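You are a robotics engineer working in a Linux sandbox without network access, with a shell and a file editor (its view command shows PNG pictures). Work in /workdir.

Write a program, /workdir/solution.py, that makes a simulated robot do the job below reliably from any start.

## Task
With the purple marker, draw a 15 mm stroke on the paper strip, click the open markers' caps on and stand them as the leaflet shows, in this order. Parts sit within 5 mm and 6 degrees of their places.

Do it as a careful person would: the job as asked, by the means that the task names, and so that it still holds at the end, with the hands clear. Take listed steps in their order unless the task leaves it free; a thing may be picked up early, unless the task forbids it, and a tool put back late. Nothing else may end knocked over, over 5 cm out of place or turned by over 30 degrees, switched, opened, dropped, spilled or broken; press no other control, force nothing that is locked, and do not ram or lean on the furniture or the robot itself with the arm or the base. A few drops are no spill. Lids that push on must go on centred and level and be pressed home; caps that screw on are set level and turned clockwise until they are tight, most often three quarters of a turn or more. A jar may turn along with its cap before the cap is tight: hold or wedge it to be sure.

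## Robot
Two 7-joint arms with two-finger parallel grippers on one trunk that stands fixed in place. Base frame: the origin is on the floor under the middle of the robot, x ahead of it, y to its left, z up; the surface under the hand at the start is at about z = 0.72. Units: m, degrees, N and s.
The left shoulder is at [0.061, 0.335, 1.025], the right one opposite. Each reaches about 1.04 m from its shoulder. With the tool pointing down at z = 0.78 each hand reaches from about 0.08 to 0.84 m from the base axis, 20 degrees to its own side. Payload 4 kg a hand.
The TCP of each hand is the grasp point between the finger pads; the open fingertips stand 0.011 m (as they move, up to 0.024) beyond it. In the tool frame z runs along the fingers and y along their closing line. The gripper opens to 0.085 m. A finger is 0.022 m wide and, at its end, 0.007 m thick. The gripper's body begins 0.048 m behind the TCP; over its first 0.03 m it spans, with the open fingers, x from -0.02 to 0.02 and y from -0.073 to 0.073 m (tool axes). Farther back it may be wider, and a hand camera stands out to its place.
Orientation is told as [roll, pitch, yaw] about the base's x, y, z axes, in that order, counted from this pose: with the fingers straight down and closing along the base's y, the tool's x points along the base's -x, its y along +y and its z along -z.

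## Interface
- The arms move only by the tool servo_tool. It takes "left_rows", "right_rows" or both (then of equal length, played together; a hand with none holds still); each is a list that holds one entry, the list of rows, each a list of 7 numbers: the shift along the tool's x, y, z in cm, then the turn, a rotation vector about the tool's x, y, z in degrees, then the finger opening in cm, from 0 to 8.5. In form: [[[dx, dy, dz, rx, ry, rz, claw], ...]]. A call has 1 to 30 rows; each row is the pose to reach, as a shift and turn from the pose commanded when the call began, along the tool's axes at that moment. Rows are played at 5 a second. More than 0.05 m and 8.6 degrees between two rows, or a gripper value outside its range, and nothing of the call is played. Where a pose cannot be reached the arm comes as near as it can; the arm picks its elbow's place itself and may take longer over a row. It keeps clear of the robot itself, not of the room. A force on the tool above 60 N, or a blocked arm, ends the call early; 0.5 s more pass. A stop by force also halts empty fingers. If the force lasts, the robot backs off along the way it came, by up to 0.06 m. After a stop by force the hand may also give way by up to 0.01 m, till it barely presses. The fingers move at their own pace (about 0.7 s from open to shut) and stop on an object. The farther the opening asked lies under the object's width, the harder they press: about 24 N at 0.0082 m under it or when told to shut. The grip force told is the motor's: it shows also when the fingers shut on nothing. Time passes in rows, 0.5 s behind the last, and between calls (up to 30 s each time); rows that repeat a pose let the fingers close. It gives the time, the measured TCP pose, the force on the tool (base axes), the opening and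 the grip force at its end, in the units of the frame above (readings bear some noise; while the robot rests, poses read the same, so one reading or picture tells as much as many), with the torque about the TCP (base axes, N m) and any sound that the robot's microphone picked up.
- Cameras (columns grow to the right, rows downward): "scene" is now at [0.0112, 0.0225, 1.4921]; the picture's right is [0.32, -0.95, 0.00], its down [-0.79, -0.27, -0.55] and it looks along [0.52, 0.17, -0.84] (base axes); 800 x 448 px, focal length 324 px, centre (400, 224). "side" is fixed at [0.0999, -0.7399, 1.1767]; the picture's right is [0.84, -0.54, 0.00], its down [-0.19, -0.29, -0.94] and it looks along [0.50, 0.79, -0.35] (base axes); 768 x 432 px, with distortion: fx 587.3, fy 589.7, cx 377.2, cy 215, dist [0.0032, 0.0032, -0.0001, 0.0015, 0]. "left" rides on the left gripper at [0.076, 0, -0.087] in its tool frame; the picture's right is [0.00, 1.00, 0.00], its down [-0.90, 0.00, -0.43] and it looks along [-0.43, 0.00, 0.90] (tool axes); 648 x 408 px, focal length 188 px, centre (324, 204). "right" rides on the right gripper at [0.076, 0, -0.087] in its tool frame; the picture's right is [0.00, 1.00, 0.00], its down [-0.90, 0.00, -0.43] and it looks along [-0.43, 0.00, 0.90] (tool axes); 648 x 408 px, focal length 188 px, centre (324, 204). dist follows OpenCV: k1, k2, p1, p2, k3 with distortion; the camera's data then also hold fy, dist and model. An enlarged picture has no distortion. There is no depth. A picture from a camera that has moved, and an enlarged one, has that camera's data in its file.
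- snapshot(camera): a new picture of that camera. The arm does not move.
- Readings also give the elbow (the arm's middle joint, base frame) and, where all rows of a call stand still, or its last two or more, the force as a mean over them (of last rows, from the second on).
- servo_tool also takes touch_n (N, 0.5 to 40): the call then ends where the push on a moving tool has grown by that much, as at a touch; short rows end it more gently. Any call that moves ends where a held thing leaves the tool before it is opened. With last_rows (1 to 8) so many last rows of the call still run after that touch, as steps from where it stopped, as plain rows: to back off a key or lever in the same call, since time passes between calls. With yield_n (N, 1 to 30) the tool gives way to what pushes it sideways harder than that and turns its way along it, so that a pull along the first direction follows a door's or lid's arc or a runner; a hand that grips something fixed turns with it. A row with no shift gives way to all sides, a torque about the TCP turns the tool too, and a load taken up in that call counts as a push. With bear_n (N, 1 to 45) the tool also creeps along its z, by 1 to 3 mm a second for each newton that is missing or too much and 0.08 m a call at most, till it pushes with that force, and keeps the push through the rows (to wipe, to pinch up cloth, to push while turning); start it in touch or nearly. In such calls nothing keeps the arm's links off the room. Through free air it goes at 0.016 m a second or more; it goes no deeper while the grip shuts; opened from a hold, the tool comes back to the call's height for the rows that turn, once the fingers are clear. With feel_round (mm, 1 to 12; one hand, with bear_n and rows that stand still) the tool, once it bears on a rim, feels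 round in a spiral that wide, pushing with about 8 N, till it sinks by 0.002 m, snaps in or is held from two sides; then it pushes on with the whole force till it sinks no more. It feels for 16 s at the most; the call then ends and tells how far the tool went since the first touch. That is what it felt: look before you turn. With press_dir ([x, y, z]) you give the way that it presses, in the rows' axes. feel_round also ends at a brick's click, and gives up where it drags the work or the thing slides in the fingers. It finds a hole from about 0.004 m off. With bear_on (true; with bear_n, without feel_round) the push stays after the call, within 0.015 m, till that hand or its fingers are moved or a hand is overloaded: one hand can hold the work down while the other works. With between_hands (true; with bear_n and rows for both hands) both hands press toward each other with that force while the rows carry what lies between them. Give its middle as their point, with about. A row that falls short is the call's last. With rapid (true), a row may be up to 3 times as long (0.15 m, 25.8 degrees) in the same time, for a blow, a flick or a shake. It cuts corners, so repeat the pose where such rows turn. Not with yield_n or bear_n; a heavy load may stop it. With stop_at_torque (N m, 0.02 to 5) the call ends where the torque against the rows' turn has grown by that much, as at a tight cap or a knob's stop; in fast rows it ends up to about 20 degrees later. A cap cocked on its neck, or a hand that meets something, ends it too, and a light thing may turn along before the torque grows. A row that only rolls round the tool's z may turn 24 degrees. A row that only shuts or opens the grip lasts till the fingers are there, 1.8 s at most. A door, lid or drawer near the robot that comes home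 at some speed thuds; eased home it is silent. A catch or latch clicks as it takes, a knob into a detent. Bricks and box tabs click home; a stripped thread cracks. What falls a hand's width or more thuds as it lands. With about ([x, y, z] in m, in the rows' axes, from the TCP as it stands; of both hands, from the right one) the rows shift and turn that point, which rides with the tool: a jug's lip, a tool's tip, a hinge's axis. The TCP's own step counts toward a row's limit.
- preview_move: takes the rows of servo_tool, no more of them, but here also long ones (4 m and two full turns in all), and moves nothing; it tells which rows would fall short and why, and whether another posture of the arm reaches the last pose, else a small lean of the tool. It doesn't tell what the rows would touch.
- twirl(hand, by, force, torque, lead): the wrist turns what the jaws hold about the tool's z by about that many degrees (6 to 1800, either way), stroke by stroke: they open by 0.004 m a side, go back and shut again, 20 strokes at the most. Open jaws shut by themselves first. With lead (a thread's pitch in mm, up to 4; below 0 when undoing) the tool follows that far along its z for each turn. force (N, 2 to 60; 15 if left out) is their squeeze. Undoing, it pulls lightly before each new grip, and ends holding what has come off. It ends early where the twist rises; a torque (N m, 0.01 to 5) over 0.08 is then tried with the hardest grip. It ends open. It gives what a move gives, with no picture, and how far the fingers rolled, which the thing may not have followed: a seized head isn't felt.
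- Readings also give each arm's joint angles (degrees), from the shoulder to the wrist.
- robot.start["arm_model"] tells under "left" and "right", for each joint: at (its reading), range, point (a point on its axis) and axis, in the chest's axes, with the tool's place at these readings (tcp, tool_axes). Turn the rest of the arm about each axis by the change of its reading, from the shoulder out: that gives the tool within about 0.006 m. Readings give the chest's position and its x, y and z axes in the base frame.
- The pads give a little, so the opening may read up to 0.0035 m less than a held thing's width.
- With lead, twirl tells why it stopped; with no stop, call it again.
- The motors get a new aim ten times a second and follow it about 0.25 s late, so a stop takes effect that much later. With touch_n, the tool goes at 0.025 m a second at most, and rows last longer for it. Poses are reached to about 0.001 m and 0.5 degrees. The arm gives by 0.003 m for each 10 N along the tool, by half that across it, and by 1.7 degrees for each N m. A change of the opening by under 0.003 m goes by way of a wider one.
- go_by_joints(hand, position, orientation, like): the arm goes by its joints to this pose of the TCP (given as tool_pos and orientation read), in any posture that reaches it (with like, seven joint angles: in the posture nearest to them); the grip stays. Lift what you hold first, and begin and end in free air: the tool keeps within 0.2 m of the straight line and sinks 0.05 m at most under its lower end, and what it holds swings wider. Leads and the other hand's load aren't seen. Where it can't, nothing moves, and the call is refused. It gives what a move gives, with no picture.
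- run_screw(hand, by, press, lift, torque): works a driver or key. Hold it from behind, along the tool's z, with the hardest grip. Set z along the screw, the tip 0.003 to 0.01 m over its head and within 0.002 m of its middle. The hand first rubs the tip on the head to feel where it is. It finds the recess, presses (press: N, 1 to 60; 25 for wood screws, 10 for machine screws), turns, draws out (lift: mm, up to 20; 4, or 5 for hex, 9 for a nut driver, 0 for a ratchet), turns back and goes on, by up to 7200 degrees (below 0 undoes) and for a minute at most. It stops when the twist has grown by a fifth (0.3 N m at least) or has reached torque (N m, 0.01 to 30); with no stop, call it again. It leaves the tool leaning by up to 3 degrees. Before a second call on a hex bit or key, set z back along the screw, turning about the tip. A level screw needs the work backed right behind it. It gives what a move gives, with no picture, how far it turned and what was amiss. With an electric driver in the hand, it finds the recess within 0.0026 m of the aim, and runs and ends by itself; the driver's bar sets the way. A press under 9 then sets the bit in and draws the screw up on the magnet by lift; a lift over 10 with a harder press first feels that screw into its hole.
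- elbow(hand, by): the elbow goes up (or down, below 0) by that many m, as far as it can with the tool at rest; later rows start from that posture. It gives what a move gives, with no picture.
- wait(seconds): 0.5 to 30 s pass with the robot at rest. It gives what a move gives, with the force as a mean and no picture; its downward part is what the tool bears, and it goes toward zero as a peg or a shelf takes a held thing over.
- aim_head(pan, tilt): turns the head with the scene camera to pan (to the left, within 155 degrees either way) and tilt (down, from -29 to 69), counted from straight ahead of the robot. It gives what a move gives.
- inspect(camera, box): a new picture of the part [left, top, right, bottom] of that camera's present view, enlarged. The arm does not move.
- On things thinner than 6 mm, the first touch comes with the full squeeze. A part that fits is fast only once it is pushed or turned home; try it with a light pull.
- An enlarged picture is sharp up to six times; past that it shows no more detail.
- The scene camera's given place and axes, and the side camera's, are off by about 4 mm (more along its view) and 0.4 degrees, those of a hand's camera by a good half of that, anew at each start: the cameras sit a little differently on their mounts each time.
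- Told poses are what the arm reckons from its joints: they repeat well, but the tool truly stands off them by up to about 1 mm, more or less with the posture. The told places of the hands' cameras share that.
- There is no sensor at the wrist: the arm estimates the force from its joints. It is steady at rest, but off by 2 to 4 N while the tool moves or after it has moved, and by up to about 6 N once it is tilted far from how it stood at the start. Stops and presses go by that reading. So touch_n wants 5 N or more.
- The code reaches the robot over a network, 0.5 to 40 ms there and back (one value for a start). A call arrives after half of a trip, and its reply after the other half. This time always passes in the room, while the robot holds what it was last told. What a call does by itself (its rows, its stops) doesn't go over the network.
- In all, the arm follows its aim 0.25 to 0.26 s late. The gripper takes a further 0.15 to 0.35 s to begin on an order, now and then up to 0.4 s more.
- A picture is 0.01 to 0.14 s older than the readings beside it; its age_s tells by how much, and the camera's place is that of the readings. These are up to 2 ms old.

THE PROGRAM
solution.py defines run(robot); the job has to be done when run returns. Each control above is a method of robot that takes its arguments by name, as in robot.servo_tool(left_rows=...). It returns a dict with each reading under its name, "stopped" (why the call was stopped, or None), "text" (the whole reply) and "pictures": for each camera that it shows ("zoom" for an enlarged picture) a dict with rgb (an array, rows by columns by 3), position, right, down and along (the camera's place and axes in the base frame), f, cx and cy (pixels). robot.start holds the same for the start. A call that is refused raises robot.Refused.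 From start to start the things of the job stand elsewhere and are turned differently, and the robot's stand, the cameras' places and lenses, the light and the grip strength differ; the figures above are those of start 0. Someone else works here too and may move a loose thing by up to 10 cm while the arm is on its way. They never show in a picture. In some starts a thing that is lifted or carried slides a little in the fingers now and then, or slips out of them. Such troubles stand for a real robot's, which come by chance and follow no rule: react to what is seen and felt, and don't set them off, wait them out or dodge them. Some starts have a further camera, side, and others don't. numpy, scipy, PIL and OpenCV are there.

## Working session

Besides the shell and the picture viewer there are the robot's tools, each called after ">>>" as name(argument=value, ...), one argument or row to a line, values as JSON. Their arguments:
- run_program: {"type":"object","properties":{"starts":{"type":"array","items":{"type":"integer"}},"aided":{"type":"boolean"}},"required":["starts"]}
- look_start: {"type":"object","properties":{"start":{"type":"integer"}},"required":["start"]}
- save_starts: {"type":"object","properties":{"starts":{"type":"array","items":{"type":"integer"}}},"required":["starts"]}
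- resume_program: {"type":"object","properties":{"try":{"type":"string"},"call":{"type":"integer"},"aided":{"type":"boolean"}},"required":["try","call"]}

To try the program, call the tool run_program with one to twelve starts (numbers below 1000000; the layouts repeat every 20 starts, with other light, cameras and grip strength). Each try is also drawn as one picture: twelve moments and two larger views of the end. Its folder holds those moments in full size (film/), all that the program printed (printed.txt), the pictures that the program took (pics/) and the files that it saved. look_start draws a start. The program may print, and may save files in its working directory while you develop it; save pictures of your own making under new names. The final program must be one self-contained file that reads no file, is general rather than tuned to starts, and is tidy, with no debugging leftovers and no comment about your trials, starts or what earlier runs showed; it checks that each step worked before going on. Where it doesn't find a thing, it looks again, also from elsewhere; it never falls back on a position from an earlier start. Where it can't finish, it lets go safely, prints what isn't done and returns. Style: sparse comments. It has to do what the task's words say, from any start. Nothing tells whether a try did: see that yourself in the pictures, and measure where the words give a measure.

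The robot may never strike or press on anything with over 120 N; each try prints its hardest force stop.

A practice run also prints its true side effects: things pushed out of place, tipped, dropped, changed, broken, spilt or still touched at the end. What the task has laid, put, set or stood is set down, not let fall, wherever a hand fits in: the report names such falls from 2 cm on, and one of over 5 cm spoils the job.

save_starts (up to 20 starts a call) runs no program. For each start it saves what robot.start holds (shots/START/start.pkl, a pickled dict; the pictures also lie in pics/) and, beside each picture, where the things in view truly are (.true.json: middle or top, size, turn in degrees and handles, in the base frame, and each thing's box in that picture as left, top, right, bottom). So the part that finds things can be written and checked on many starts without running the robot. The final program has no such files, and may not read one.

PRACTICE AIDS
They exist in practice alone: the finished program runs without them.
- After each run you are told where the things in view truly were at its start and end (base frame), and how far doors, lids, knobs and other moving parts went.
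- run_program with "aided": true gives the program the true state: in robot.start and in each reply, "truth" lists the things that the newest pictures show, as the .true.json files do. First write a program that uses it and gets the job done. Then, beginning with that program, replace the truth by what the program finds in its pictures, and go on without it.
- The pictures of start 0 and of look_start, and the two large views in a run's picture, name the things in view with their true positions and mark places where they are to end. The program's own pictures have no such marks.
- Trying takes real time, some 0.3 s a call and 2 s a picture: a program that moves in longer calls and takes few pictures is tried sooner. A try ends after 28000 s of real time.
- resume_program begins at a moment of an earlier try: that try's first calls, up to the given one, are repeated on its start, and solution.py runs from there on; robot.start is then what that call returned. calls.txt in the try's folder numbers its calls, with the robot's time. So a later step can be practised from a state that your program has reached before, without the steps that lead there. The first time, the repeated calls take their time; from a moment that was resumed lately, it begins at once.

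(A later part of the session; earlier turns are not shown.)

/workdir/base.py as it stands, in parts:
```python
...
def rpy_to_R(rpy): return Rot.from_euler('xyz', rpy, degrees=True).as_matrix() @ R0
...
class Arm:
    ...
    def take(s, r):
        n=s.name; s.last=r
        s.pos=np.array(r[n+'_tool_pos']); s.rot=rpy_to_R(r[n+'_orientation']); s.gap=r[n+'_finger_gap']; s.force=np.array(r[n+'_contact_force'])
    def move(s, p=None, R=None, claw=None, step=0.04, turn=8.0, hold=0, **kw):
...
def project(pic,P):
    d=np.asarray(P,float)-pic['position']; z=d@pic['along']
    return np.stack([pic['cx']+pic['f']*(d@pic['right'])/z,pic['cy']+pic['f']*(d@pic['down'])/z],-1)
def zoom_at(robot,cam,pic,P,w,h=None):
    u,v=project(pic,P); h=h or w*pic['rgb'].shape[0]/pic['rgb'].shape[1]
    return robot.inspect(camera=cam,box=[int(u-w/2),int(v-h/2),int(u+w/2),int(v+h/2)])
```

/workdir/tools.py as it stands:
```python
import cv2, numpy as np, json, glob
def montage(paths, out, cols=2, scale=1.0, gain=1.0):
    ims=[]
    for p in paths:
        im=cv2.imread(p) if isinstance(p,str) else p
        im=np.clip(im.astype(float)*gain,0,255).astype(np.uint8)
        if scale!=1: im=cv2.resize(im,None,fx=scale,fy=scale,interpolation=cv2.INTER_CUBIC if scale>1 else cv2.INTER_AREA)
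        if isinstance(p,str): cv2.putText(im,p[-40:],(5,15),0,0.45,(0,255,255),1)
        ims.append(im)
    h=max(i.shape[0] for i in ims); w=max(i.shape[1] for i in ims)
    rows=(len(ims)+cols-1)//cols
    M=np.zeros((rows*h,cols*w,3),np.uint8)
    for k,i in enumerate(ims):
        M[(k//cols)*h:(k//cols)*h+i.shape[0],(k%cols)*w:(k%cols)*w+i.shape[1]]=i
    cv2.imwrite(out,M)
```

View /workdir/tmp/a.png

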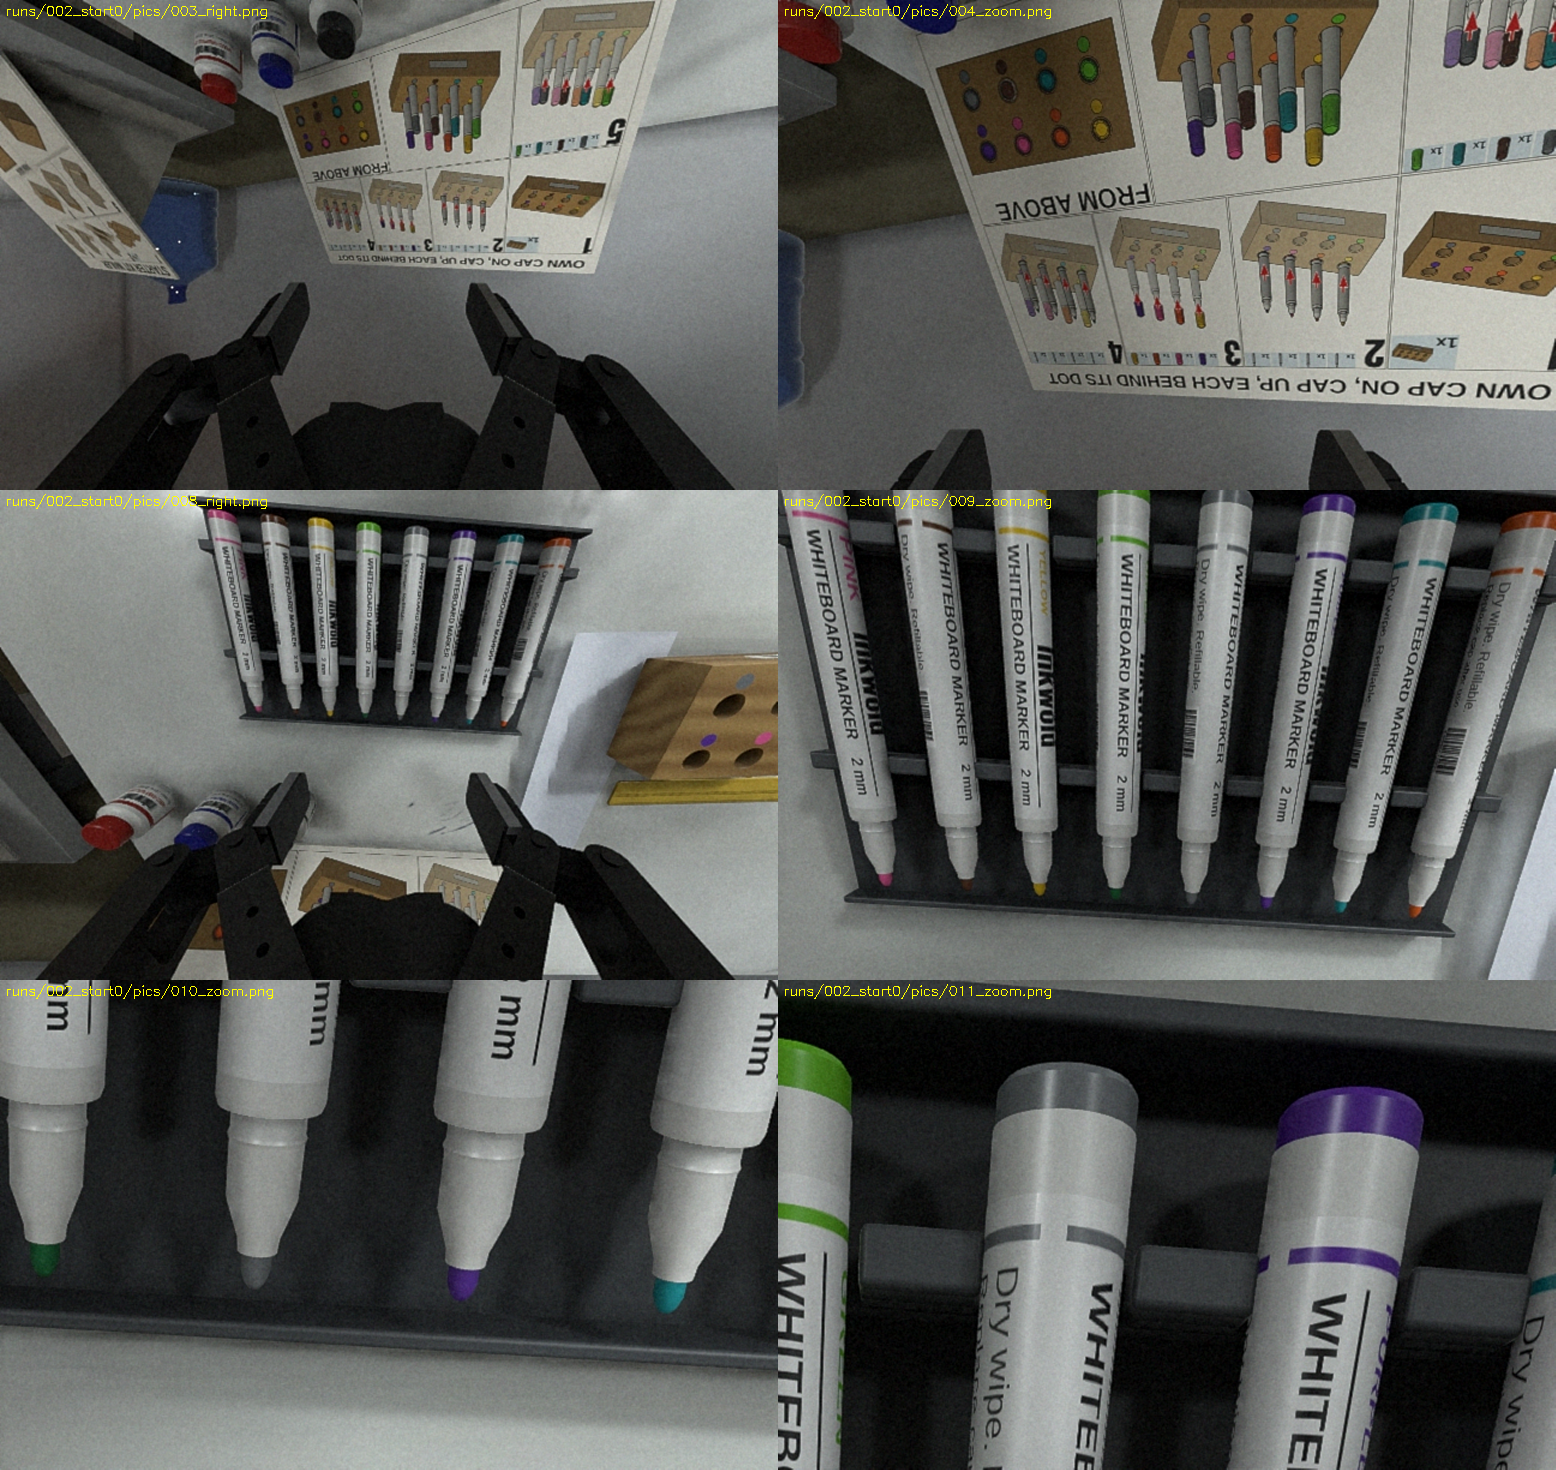

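View /workdir/tmp/b.png

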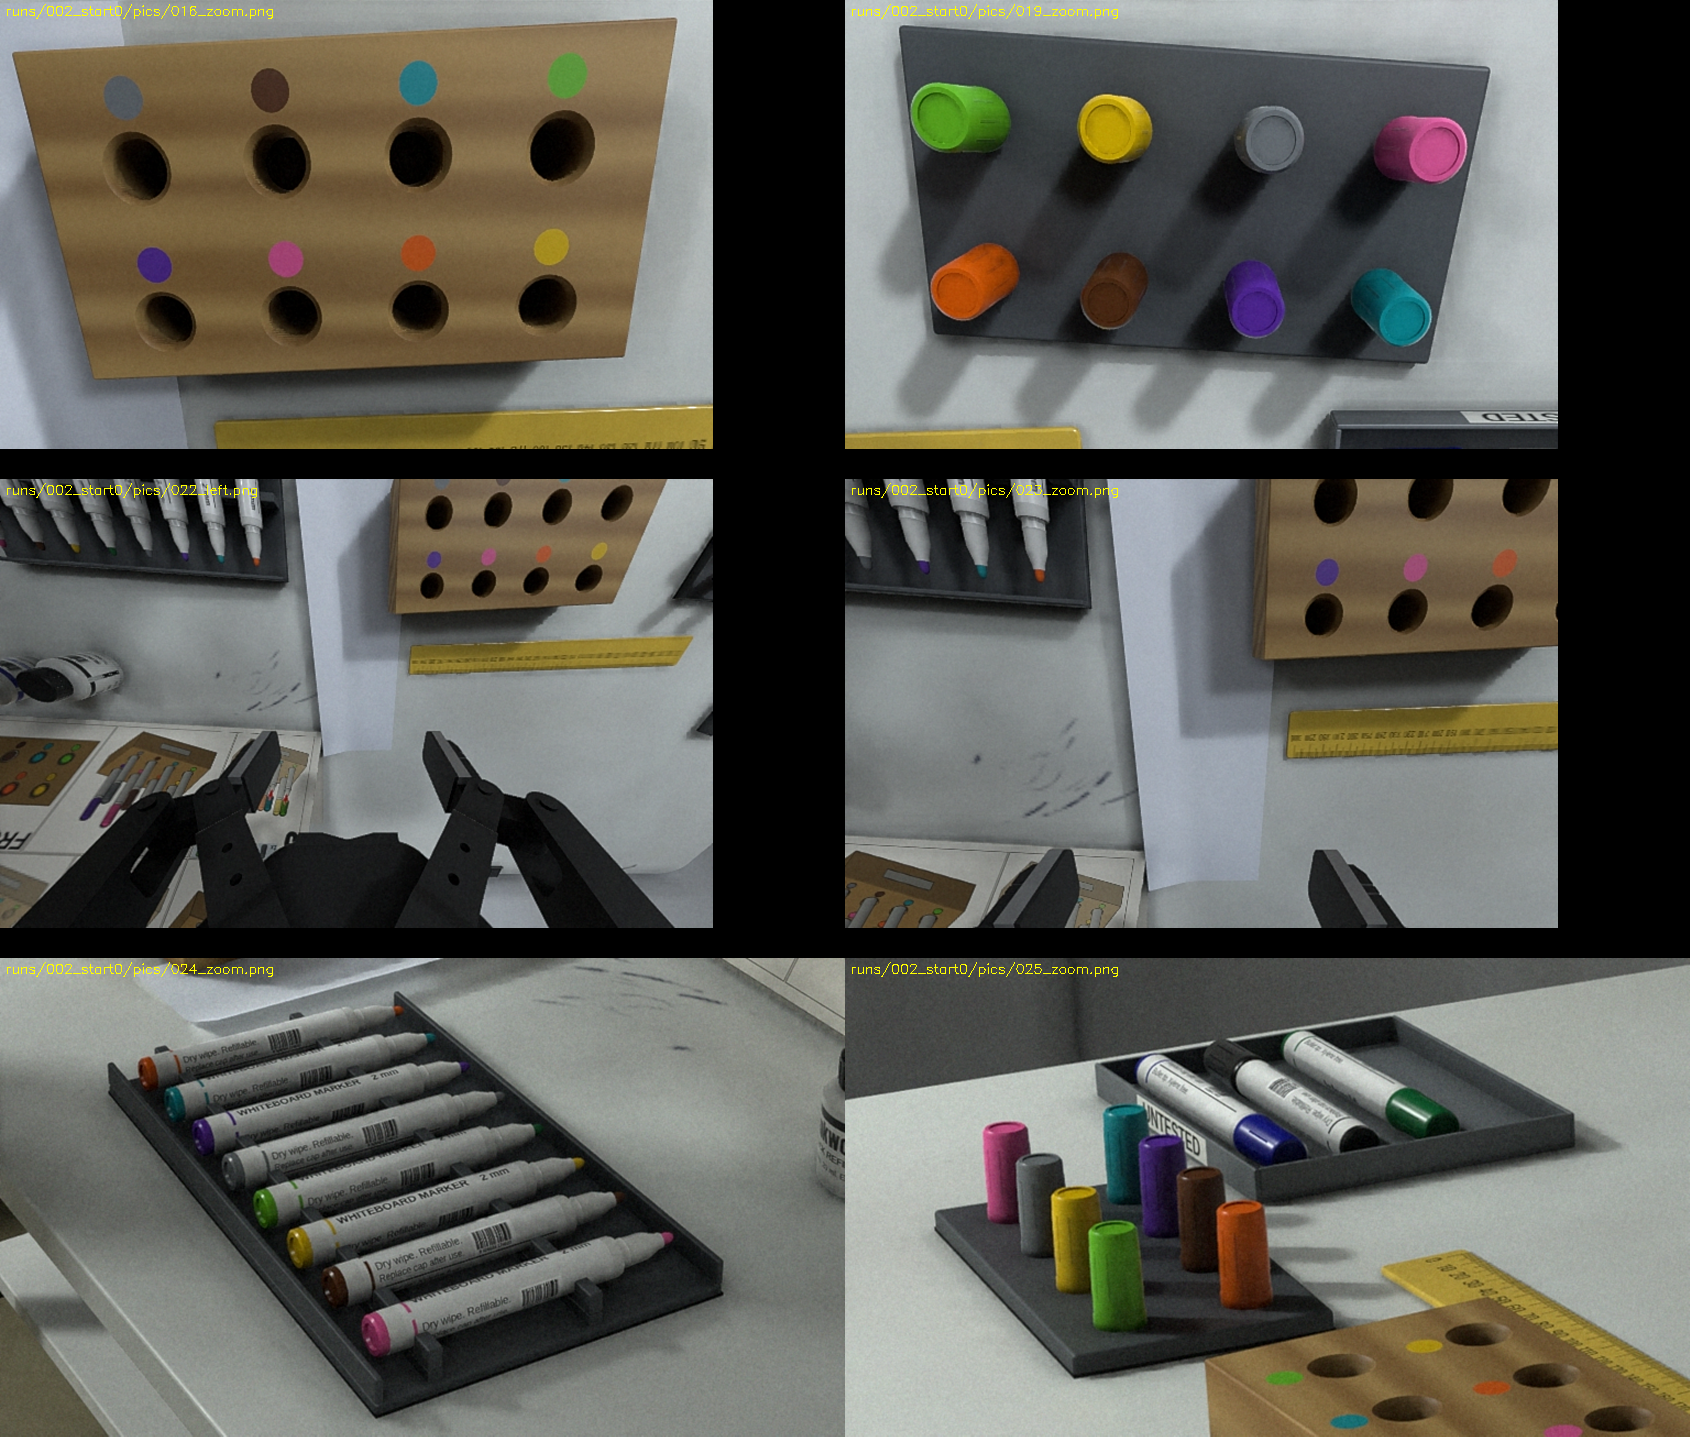

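```bash
cd /workdir; python3 - <<'E'
import pickle,numpy as np
for i in range(20):
    s=pickle.load(open(f'shots/{i}/start.pkl','rb'))
    print(i,s['left_tool_pos'],s['left_orientation'],s['right_tool_pos'],s['right_orientation'],s['head pan, tilt'],[round(s[c]['f'],1) for c in ('scene','left','right')],[s[c]['rgb'].shape[:2] for c in ('scene','left','right')],['dist' in s[c] for c in ('scene','left','right')], s['left_joint angles'][6], s['right_joint angles'][6], [int(s[c]['rgb'].mean()) for c in ('scene','left','right')])
print(list(s.keys()))
E
python3 - <<'E'
import cv2,json,numpy as np
from base import *
def load(p):
    d=json.load(open(p+'.json')); d={k:(np.array(v) if isinstance(v,list) else v) for k,v in d.items()}; d['rgb']=cv2.imread(p+'.png')[...,::-1]; return d
def rect(pic,c,yaw,z,w,h,res):
    a=np.radians(yaw); ex=np.array([np.cos(a),np.sin(a),0]); ey=np.array([np.sin(a),-np.cos(a),0])
    u,v=np.meshgrid(np.arange(-w/2,w/2,res),np.arange(-h/2,h/2,res))
    P=np.array([c[0],c[1],z])+u[...,None]*ex+v[...,None]*ey
    q=project(pic,P).astype(np.float32)
    return cv2.remap(np.ascontiguousarray(pic['rgb']),q[...,0],q[...,1],cv2.INTER_CUBIC)
d='runs/002_start0/pics/'
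a=rect(load(d+'016_zoom'),[0.54,0.195],-87,0.766,0.2,0.11,0.00025)
b=rect(load(d+'008_right'),[0.485,-0.075],-4,0.738,0.2,0.11,0.00025)
o=np.vstack([a,b])[...,::-1].copy()
for x in range(0,800,40): cv2.line(o,(x,435),(x,445),(0,0,255),1)
cv2.imwrite('tmp/a.png',o)
E
```

```text
Traceback (most recent call last):
  File "<stdin>", line 4, in <module>
KeyError: 'scene'
```

View /workdir/tmp/a.png

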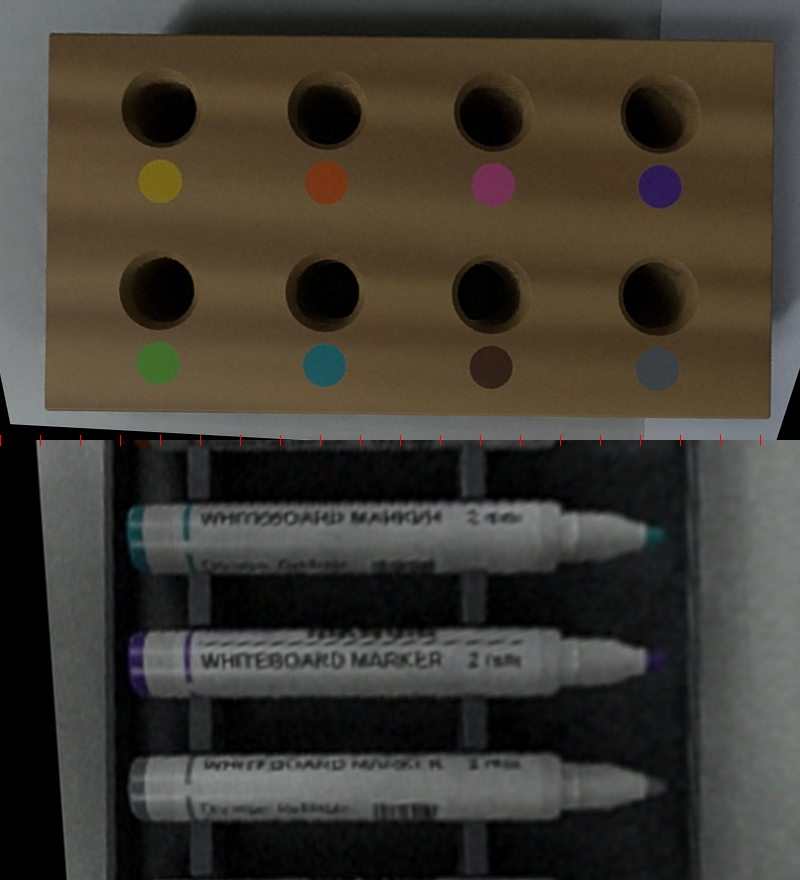

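```bash
cd /workdir; python3 - <<'E'
import pickle,numpy as np
for i in range(20):
    s=pickle.load(open(f'shots/{i}/start.pkl','rb')); P=s['pictures']
    print(i,s['left_tool_pos'],s['left_orientation'],s['right_tool_pos'],s['right_orientation'],s['head pan, tilt'],[round(P[c]['f']) for c in ('scene','left','right')],['dist' in P[c] for c in ('scene','left','right')].count(True), s['left_joint angles'][6], s['right_joint angles'][6], [int(P[c]['rgb'].mean()) for c in ('scene','left','right')], len(P))
E
cat > body.py <<'E'
def show(tag,r,n):
    print(tag,'t',r['t'],r[n+'_tool_pos'],r[n+'_orientation'],'F',r[n+'_contact_force'],'T',r[n+'_ft_torque'],'gap',r[n+'_finger_gap'],r[n+'_gripper_force'],'J',r[n+'_joint angles'],r['stopped'],[l for l in r['text'].split('\n') if not l.startswith(('left','right','chest','head','t:'))])
def run(robot):
    L,Rr=Arm(robot,'left'),Arm(robot,'right')
    for a in (L,Rr):
        p=[0.50,0.40,0.98] if a is L else [0.45,-0.1,0.95]
        r=robot.go_by_joints(hand=a.name,position=p,orientation=[0,0,180]); a.take(r); a.p,a.R=np.array(p),rpy_to_R([0,0,180]); show('joints',r,a.name)
    m=np.array([0.485,-0.075,0.738]); ax=np.array([np.cos(np.radians(-3.7)),np.sin(np.radians(-3.7)),0])
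    G=rpy_to_R([0,0,180-3.7]); g=m-ax*0.008+[0,0,0.013]
    show('above',Rr.move(g+[0,0,0.05],G,claw=2.4),'right')
    robot.snapshot(camera='right')
    show('down',Rr.move(g,step=0.01,hold=2),'right')
    robot.inspect(camera='side',box=[280,250,480,390])
    show('grip',Rr.move(claw=0,hold=3),'right')
    show('lift',Rr.move(g+[0,0,0.10],step=0.02),'right')
    robot.snapshot(camera='right')
    nib=np.array([0.074,0,0.013])
    D=Rot.from_euler('z',20,degrees=True).as_matrix()@Rot.from_euler('y',42,degrees=True).as_matrix()@rpy_to_R([0,0,180])
    spot=np.array([0.66,0.09,0.72])
    show('over',Rr.move(spot+[0,0,0.1]-D@nib,D),'right')
    show('near',Rr.move(spot+[0,0,0.006]-D@nib,D,step=0.02,hold=2),'right')
    for dz in (4,2,1,0,-1,-2):
        show(f'dz{dz}',Rr.move(spot+[0,0,dz/1000]-D@nib,hold=2),'right')
    robot.snapshot(camera='right')
    show('stroke',Rr.move(Rr.p+[-0.016,0,0],step=0.002,hold=2),'right')
    show('up',Rr.move(Rr.p+[0,0,0.03],step=0.01),'right')
    pic=robot.snapshot(camera='right')['pictures']['right']
    zoom_at(robot,'right',pic,spot,200)
    Rr.move(Rr.p+[-0.05,-0.05,0.1])
    H=Rot.from_euler('z',50,degrees=True).as_matrix()@Rot.from_euler('y',-90,degrees=True).as_matrix()@rpy_to_R([0,0,180])
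    tip=np.array([0.55,0.05,0.95])
    show('present',Rr.move(tip-H@nib,H),'right')
    robot.snapshot(camera='right')
    c=np.array([0.563,0.507,0.762]); C=rpy_to_R([0,0,180-3.7])
    show('capabove',L.move(c+[0,0,0.06],C,claw=3.0),'left')
    robot.snapshot(camera='left')
    show('capdown',L.move(c+[0,0,0.004],step=0.01,hold=2),'left')
    show('capgrip',L.move(claw=0,hold=3),'left')
    show('caplift',L.move(c+[0,0,0.05],step=0.01),'left')
    robot.snapshot(camera='left')
    robot.inspect(camera='side',box=[200,130,328,232])
    L.move(c+[0,0,0.24])
    C=rpy_to_R([0,0,180+140])
    C=rpy_to_R([0,0,180-40])
    show('capover',L.move(tip+[0,0,0.038+0.01],C),'left')
    robot.snapshot(camera='left');robot.snapshot(camera='right');robot.snapshot(camera='side');robot.snapshot(camera='scene')
E
cat base.py body.py > solution.py
```

```text
0 [0.4586, 0.4274, 1.0397] [0.0, 0.0, 0.0] [0.3759, 0.0063, 1.0809] [0.1, 0.0, -0.1] [18.5, 56.8] [324, 188, 188] 0 -156.1 133.4 [70, 61, 57] 4
1 [0.42, 0.1865, 1.0814] [0.0, 0.1, -0.1] [0.4185, -0.1914, 1.0827] [0.1, -0.1, 0.0] [2.2, 51.1] [281, 188, 188] 0 151.8 147.5 [70, 66, 63] 4
2 [0.4828, 0.4, 1.0738] [0.0, -0.1, -0.1] [0.5334, -0.1038, 0.9943] [0.0, 0.0, -0.1] [5.7, 52.6] [335, 188, 188] 0 -147.7 141.5 [74, 66, 71] 4
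3 [0.5634, 0.4602, 1.0002] [0.0, 0.0, -0.1] [0.4507, -0.0938, 1.0667] [0.0, 0.0, -0.2] [14.3, 63.8] [298, 188, 188] 0 -136.7 141.4 [76, 68, 63] 4
4 [0.4873, 0.2402, 1.0398] [0.0, 0.0, 0.0] [0.5277, -0.1307, 0.9776] [0.0, -0.1, 0.0] [-0.4, 52.1] [320, 188, 188] 0 160.4 142.0 [62, 91, 73] 4
5 [0.461, 0.4252, 1.038] [0.0, 0.0, 0.0] [0.3737, -0.0422, 1.0493] [0.0, 0.0, 0.0] [1.4, 51.9] [280, 188, 188] 0 -151.2 135.2 [75, 66, 57] 4
6 [0.5066, 0.1976, 0.9909] [-0.1, -0.1, 0.0] [0.5051, -0.2015, 0.9775] [0.0, 0.0, -0.1] [-11.1, 53.9] [306, 188, 188] 0 145.3 141.4 [46, 64, 70] 4
7 [0.4947, 0.402, 1.0622] [0.1, 0.0, -0.1] [0.5276, -0.129, 0.9886] [0.2, 0.1, -0.1] [6.0, 50.7] [369, 188, 188] 0 -148.2 139.4 [78, 78, 73] 4
8 [0.4176, 0.1924, 1.0838] [0.0, 0.0, 0.0] [0.4958, -0.2243, 1.0218] [0.0, -0.2, -0.1] [16.5, 67.3] [300, 188, 188] 0 134.2 138.8 [75, 65, 76] 4
9 [0.4715, 0.2706, 1.0755] [-0.1, 0.0, 0.1] [0.5301, -0.1187, 1.0093] [0.1, 0.0, 0.0] [4.6, 50.4] [329, 188, 188] 0 156.0 139.7 [65, 63, 77] 4
10 [0.4929, 0.2301, 0.9823] [0.0, 0.0, 0.0] [0.5272, -0.1304, 1.0105] [0.1, 0.1, 0.0] [-4.1, 53.0] [337, 188, 188] 0 144.3 140.6 [83, 81, 85] 4
11 [0.4793, 0.4049, 1.0176] [0.0, -0.1, 0.0] [0.4587, -0.037, 0.9793] [0.0, 0.0, 0.0] [10.5, 55.4] [332, 188, 188] 0 -154.2 136.2 [66, 77, 68] 4
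12 [0.5167, 0.3716, 1.0472] [0.0, 0.0, 0.0] [0.3763, -0.0012, 0.9931] [0.0, 0.0, -0.1] [20.2, 56.1] [289, 188, 188] 0 -157.0 133.7 [73, 69, 59] 4
13 [0.4779, 0.2594, 1.0687] [0.0, -0.1, 0.0] [0.5156, -0.1701, 0.9875] [0.0, 0.0, -0.1] [2.3, 50.7] [358, 188, 188] 0 160.7 141.3 [80, 80, 82] 4
14 [0.4279, 0.3353, 1.0766] [-0.1, -0.1, 0.1] [0.4504, -0.09, 1.0582] [0.1, 0.0, 0.0] [3.3, 51.4] [370, 188, 188] 0 134.8 141.4 [79, 62, 61] 4
15 [0.5347, 0.3276, 1.0107] [0.0, 0.0, 0.0] [0.5251, -0.1374, 0.9876] [0.2, 0.0, 0.0] [8.9, 53.2] [334, 188, 188] 0 160.9 140.0 [82, 75, 91] 4
16 [0.457, 0.3494, 1.0245] [0.0, 0.0, 0.0] [0.4504, -0.0924, 1.0772] [0.0, 0.0, 0.0] [1.1, 54.7] [334, 188, 188] 0 131.6 141.5 [76, 54, 63] 4
17 [0.4674, 0.2765, 1.0794] [0.0, 0.0, -0.1] [0.447, -0.1088, 1.0652] [0.1, -0.1, 0.0] [5.9, 53.6] [303, 188, 188] 0 156.9 142.3 [79, 69, 69] 4
18 [0.4604, 0.2889, 1.0342] [0.3, -0.1, -0.3] [0.3743, -0.0405, 1.0307] [0.0, 0.0, -0.1] [7.6, 50.1] [354, 188, 188] 0 149.9 135.1 [80, 70, 62] 4
19 [0.4919, 0.2309, 0.9771] [0.0, 0.0, 0.0] [0.4931, -0.2307, 0.9968] [-0.1, -0.2, -0.1] [-5.8, 50.7] [368, 188, 188] 0 150.1 135.0 [100, 139, 85] 4
```

>>> run_program(
  starts=[0],
)

```text
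start 0: the program crashed; ended at 38 s after 22 calls; force stops 0; side effects: set purple is still touched; picture: runs/003_start0/film.png
truly, at the start (base frame, m): purple marker middle [0.485, -0.075, 0.738], turned -94.0 degrees; paper strip middle [0.625, 0.072, 0.724], its own corners [[0.476, 0.118, 0.722], [0.477, 0.024, 0.736], [0.774, 0.028, 0.733], [0.773, 0.123, 0.721]], 100% lying open; bamboo stand middle [0.54, 0.195, 0.743], turned -87.0 degrees; yellow marker middle [0.479, -0.168, 0.738], turned -94.0 degrees; orange marker middle [0.488, -0.013, 0.738], turned -93.0 degrees; pink marker middle [0.475, -0.23, 0.738], turned -94.0 degrees; lime marker middle [0.481, -0.137, 0.738], turned -94.0 degrees; teal marker middle [0.487, -0.044, 0.738], turned -94.0 degrees; brown marker middle [0.477, -0.197, 0.738], turned -94.0 degrees; grey marker middle [0.483, -0.106, 0.738], turned -93.0 degrees; yellow marker cap middle [0.516, 0.467, 0.745], turned -94.0 degrees; orange marker cap middle [0.558, 0.423, 0.745], turned -94.0 degrees; pink marker cap middle [0.521, 0.551, 0.745], turned -94.0 degrees; purple marker cap middle [0.563, 0.507, 0.745], turned -94.0 degrees; lime marker cap middle [0.514, 0.426, 0.745], turned -94.0 degrees; teal marker cap middle [0.565, 0.549, 0.745], turned -94.0 degrees
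truly, at the end (base frame, m): purple marker middle [0.543, 0.012, 0.844], turned -107.0 degrees; paper strip middle [0.625, 0.072, 0.724], its own corners [[0.476, 0.118, 0.722], [0.477, 0.024, 0.736], [0.774, 0.028, 0.733], [0.773, 0.123, 0.721]], 100% lying open; bamboo stand middle [0.54, 0.195, 0.743], turned -87.0 degrees; yellow marker middle [0.479, -0.169, 0.738], turned -94.0 degrees; orange marker middle [0.488, -0.014, 0.738], turned -94.0 degrees; pink marker middle [0.475, -0.231, 0.738], turned -94.0 degrees; lime marker middle [0.48, -0.138, 0.738], turned -94.0 degrees; teal marker middle [0.486, -0.045, 0.738], turned -94.0 degrees; brown marker middle [0.477, -0.2, 0.738], turned -94.0 degrees; grey marker middle [0.482, -0.107, 0.738], turned -94.0 degrees; yellow marker cap middle [0.516, 0.467, 0.745], turned -94.0 degrees; orange marker cap middle [0.558, 0.423, 0.745], turned -94.0 degrees; pink marker cap middle [0.521, 0.551, 0.745], turned -94.0 degrees; purple marker cap middle [0.563, 0.507, 0.745], turned -94.0 degrees; lime marker cap middle [0.514, 0.426, 0.745], turned -94.0 degrees; teal marker cap middle [0.565, 0.549, 0.745], turned -94.0 degrees
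25.8 [0.5563, 0.0095, 0.867] [2.2, -23.8, -171.3] F [0.5, 1.0, -1.1] T [-0.17, 0.03, 0.02] gap 0.0152 23.9 J [32.8, 74.7, 20.4, 12.7, -26.1, 116.4, -20.9] None []
near t 27.0 [0.5634, 0.0101, 0.844] [2.2, -23.8, -171.2] F [1.1, -1.3, -2.4] T [0.09, 0.28, 0.1] gap 0.0152 24.3 J [31.0, 78.9, 6.9, 7.1, -13.8, 117.0, -22.8] None []
dz4 t 28.1 [0.5636, 0.0099, 0.841] [2.2, -23.8, -171.2] F [0.6, -1.7, -1.5] T [0.21, 0.22, 0.07] gap 0.0152 23.8 J [31.0, 78.9, 6.9, 7.5, -13.9, 116.6, -22.7] None []
dz2 t 29.3 [0.5649, 0.0099, 0.8395] [2.2, -23.8, -171.2] F [0.2, -0.9, -1.9] T [0.1, 0.17, 0.05] gap 0.0152 23.9 J [30.8, 79.9, 6.9, 5.6, -14.0, 117.5, -22.9] None []
dz1 t 30.4 [0.5648, 0.0097, 0.8386] [2.2, -23.8, -171.2] F [-0.2, -0.3, -1.1] T [0.0, -0.01, 0.12] gap 0.0152 23.5 J [30.9, 79.7, 6.9, 6.1, -13.9, 117.1, -22.8] None []
dz0 t 31.5 [0.5647, 0.0097, 0.8376] [2.2, -23.8, -171.2] F [0.3, -0.6, -1.8] T [0.01, 0.11, 0.06] gap 0.0152 23.6 J [30.9, 79.7, 6.9, 6.3, -13.9, 116.9, -22.7] None []
dz-1 t 32.6 [0.5658, 0.0103, 0.8364] [2.2, -23.8, -171.2] F [-0.3, -1.1, -2.0] T [0.08, 0.08, 0.1] gap 0.0152 23.6 J [30.7, 80.6, 6.9, 4.5, -14.0, 117.8, -23.0] None []
dz-2 t 33.8 [0.5659, 0.0103, 0.8366] [2.2, -23.7, -171.2] F [-0.2, -1.5, -2.2] T [0.14, 0.09, 0.02] gap 0.0152 23.8 J [30.7, 80.6, 6.9, 4.5, -14.0, 117.8, -23.0] None []
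stroke t 36.5 [0.5511, 0.013, 0.8314] [2.2, -23.8, -171.2] F [2.1, -0.7, -2.0] T [0.14, 0.31, 0.01] gap 0.0152 23.8 J [31.6, 73.9, 2.2, 21.0, -9.1, 108.0, -22.4] None []
up t 37.9 [0.5413, 0.0123, 0.8595] [2.2, -23.8, -171.2] F [2.4, 0.2, -0.4] T [0.01, 0.31, -0.02] gap 0.0152 23.7 J [32.0, 70.0, 2.0, 24.8, -9.0, 108.1, -22.7] None []
Traceback (most recent call last):
  File "solution.py", line 59, in run
    zoom_at(robot,'right',pic,spot,200)
    ~~~~~~~^^^^^^^^^^^^^^^^^^^^^^^^^^^^
  File "solution.py", line 31, in zoom_at
    return robot.inspect(camera=cam,box=[int(u-w/2),int(v-h/2),int(u+w/2),int(v+h/2)])
           ~~~~~~~~~~~~~^^^^^^^^^^^^^^^^^^^^^^^^^^^^^^^^^^^^^^^^^^^^^^^^^^^^^^^^^^^^^^
Refused: -151 is not a number from 0 to 408
```

```bash
cd /workdir; head -9 runs/003_start0/printed.txt; ls runs/003_start0/pics runs/003_start0/film
```

```text
joints t 8.1 [0.5, 0.4, 0.9799] [0.1, -0.2, -179.7] F [0.0, 0.0, 1.1] T [-0.17, 0.06, -0.16] gap 0.0851 0.1 J [-38.7, 28.9, -45.1, 90.2, 21.2, 70.1, -10.6] None []
joints t 16.1 [0.4502, -0.0997, 0.95] [-0.2, -0.2, -179.9] F [1.1, 0.7, -0.7] T [-0.14, 0.2, 0.01] gap 0.0851 0.1 J [56.5, 27.7, 39.1, 94.3, -19.2, 64.9, -12.2] None []
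above t 17.9 [0.4771, -0.0745, 0.801] [0.1, -0.1, 176.3] F [-0.3, 0.4, -0.4] T [-0.12, -0.04, -0.06] gap 0.024 0.0 J [51.7, 44.2, 32.7, 97.1, -30.5, 48.0, -9.2] None []
down t 20.1 [0.4779, -0.0739, 0.7552] [-0.1, 0.0, 176.2] F [-1.3, -0.1, 7.0] T [-0.04, -0.14, 0.16] gap 0.0231 0.1 J [50.2, 48.9, 30.3, 98.2, -34.4, 42.5, -6.2] None []
grip t 21.9 [0.4771, -0.0749, 0.7512] [-0.1, -0.1, 176.2] F [0.7, 1.2, -1.0] T [-0.02, 0.23, 0.12] gap 0.0152 23.0 J [49.9, 49.2, 30.0, 98.5, -34.7, 41.9, -5.8] None []
lift t 23.4 [0.4764, -0.0742, 0.8508] [0.0, -0.1, 176.2] F [0.8, 0.5, -1.3] T [-0.13, 0.1, -0.01] gap 0.0152 24.0 J [54.1, 39.9, 36.6, 95.0, -28.1, 54.6, -11.0] None []
over t 25.8 [0.5563, 0.0095, 0.867] [2.2, -23.8, -171.3] F [0.5, 1.0, -1.1] T [-0.17, 0.03, 0.02] gap 0.0152 23.9 J [32.8, 74.7, 20.4, 12.7, -26.1, 116.4, -20.9] None []
near t 27.0 [0.5634, 0.0101, 0.844] [2.2, -23.8, -171.2] F [1.1, -1.3, -2.4] T [0.09, 0.28, 0.1] gap 0.0152 24.3 J [31.0, 78.9, 6.9, 7.1, -13.8, 117.0, -22.8] None []
dz4 t 28.1 [0.5636, 0.0099, 0.841] [2.2, -23.8, -171.2] F [0.6, -1.7, -1.5] T [0.21, 0.22, 0.07] gap 0.0152 23.8 J [31.0, 78.9, 6.9, 7.5, -13.9, 116.6, -22.7] None []
runs/003_start0/film:
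00_0s.png
01_8s.png
02_8s.png
03_16s.png
04_22s.png
05_22s.png
06_27s.png
07_27s.png
08_33s.png
09_38s.png
10_38s.png
11_38s.png

runs/003_start0/pics:
000_left.json
000_left.png
000_right.json
000_right.png
000_scene.json
000_scene.png
000_side.json
000_side.png
006_right.json
006_right.png
008_zoom.json
008_zoom.png
012_right.json
012_right.png
023_right.json
023_right.png
027_right.json
027_right.png
```

View /workdir/runs/003_start0/film.png

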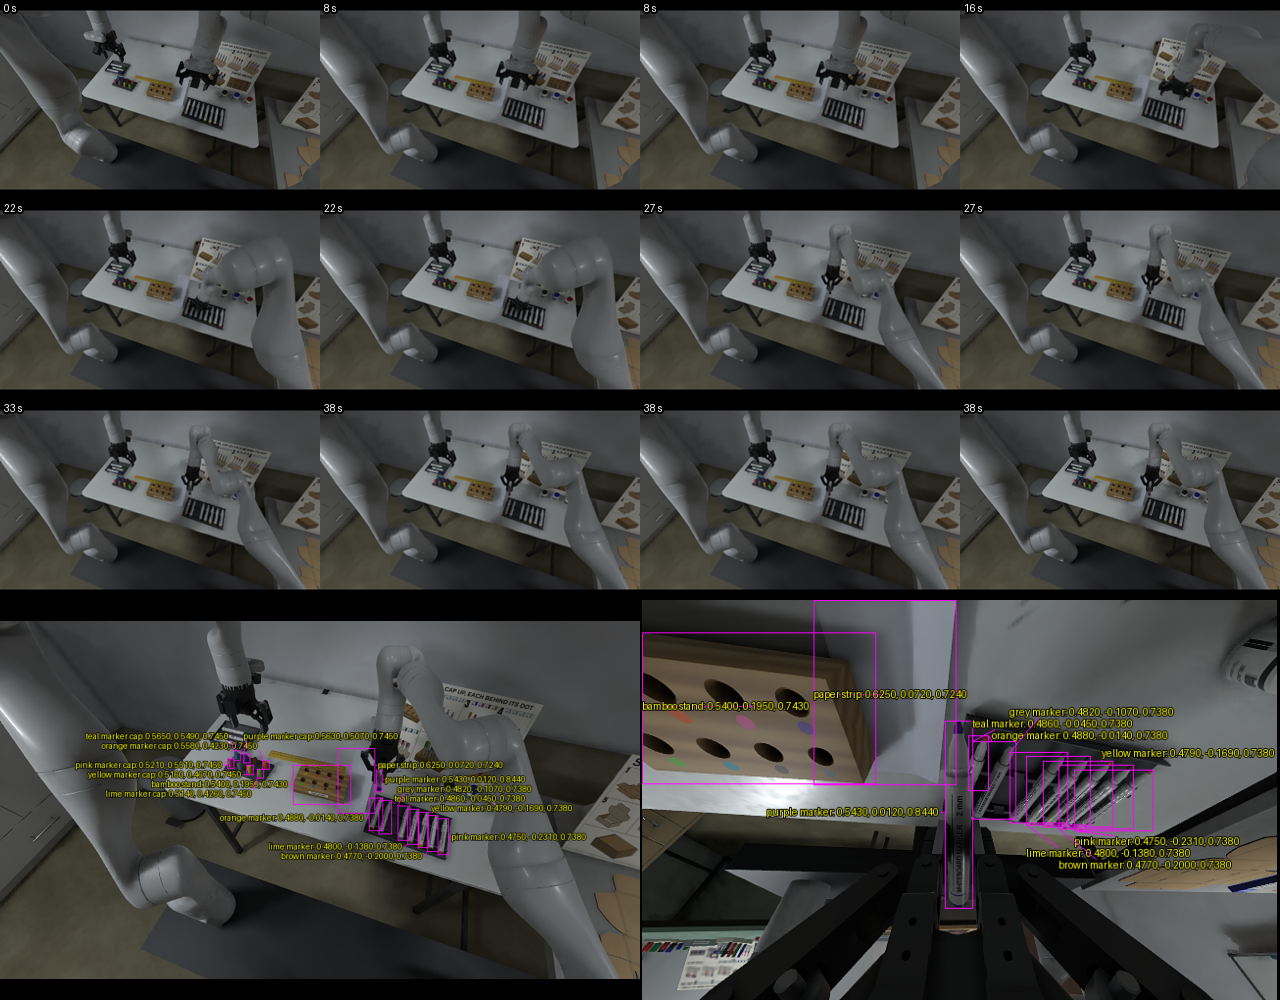

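```bash
cd /workdir; python3 -c "
from tools import *
d='runs/003_start0/pics/'
montage([d+x+'.png' for x in ['006_right','008_zoom','012_right']],'tmp/a.png',2,1.1,1.6)
"
```

```text
(no output)
```

View /workdir/tmp/a.png

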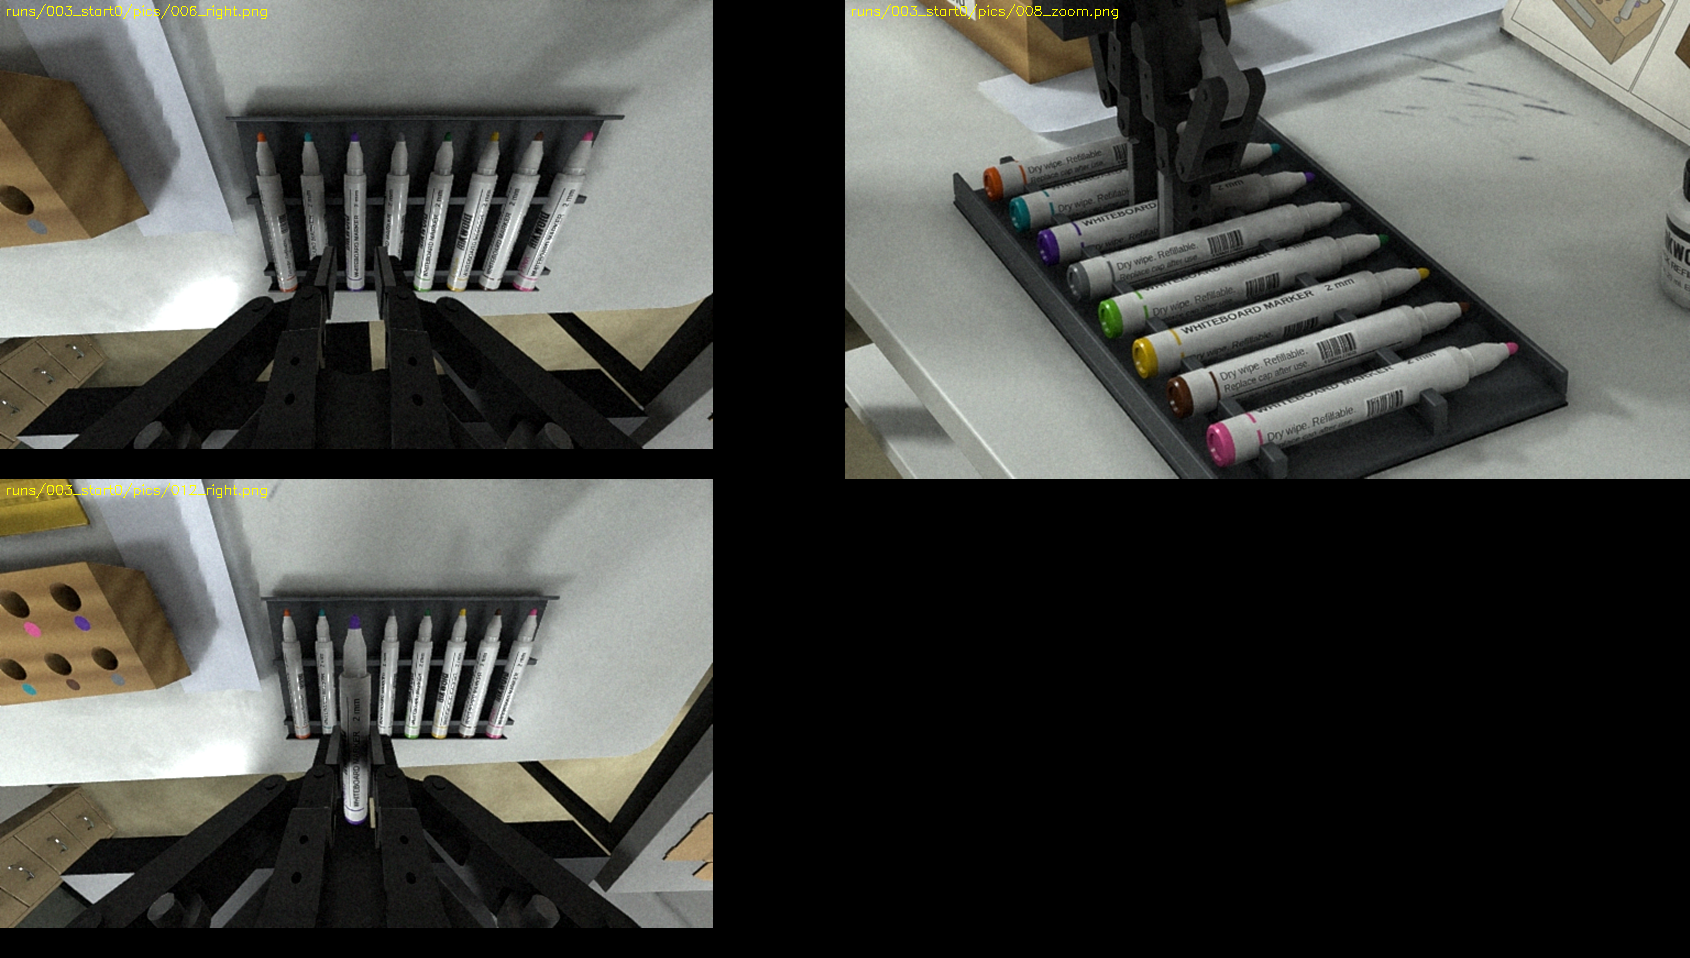

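```bash
cd /workdir; python3 - <<'E'
s=open('body.py').read()
s=s.replace("claw=2.4","claw=2.1").replace("[0,0,0.013]","[0,0,0.015]").replace("nib=np.array([0.074,0,0.013])","nib=np.array([0.074,0,0.015])")
s=s.replace("Rot.from_euler('z',20,degrees=True).as_matrix()@Rot.from_euler('y',42,","Rot.from_euler('z',-100,degrees=True).as_matrix()@Rot.from_euler('y',45,")
s=s.replace("    robot.snapshot(camera='right')\n    show('down'","    show('down'").replace("    robot.inspect(camera='side',box=[280,250,480,390])\n","")
s=s.replace("    show('over',","    show('turn',Rr.move([0.60,0.0,0.88],D),'right')\n    show('over',")
s=s.replace("    robot.snapshot(camera='right')\n    show('stroke'","    robot.snapshot(camera='right');robot.inspect(camera='side',box=[280,150,520,330])\n    show('stroke'")
s=s.replace("Rr.move(Rr.p+[-0.05,-0.05,0.1])","Rr.move([0.52,0.0,0.90])\n    show('unturn',Rr.move(R=rpy_to_R([0,0,180+20])),'right')")
open('body.py','w').write(s)
E
cat base.py body.py > solution.py
```

```text
(no output)
```

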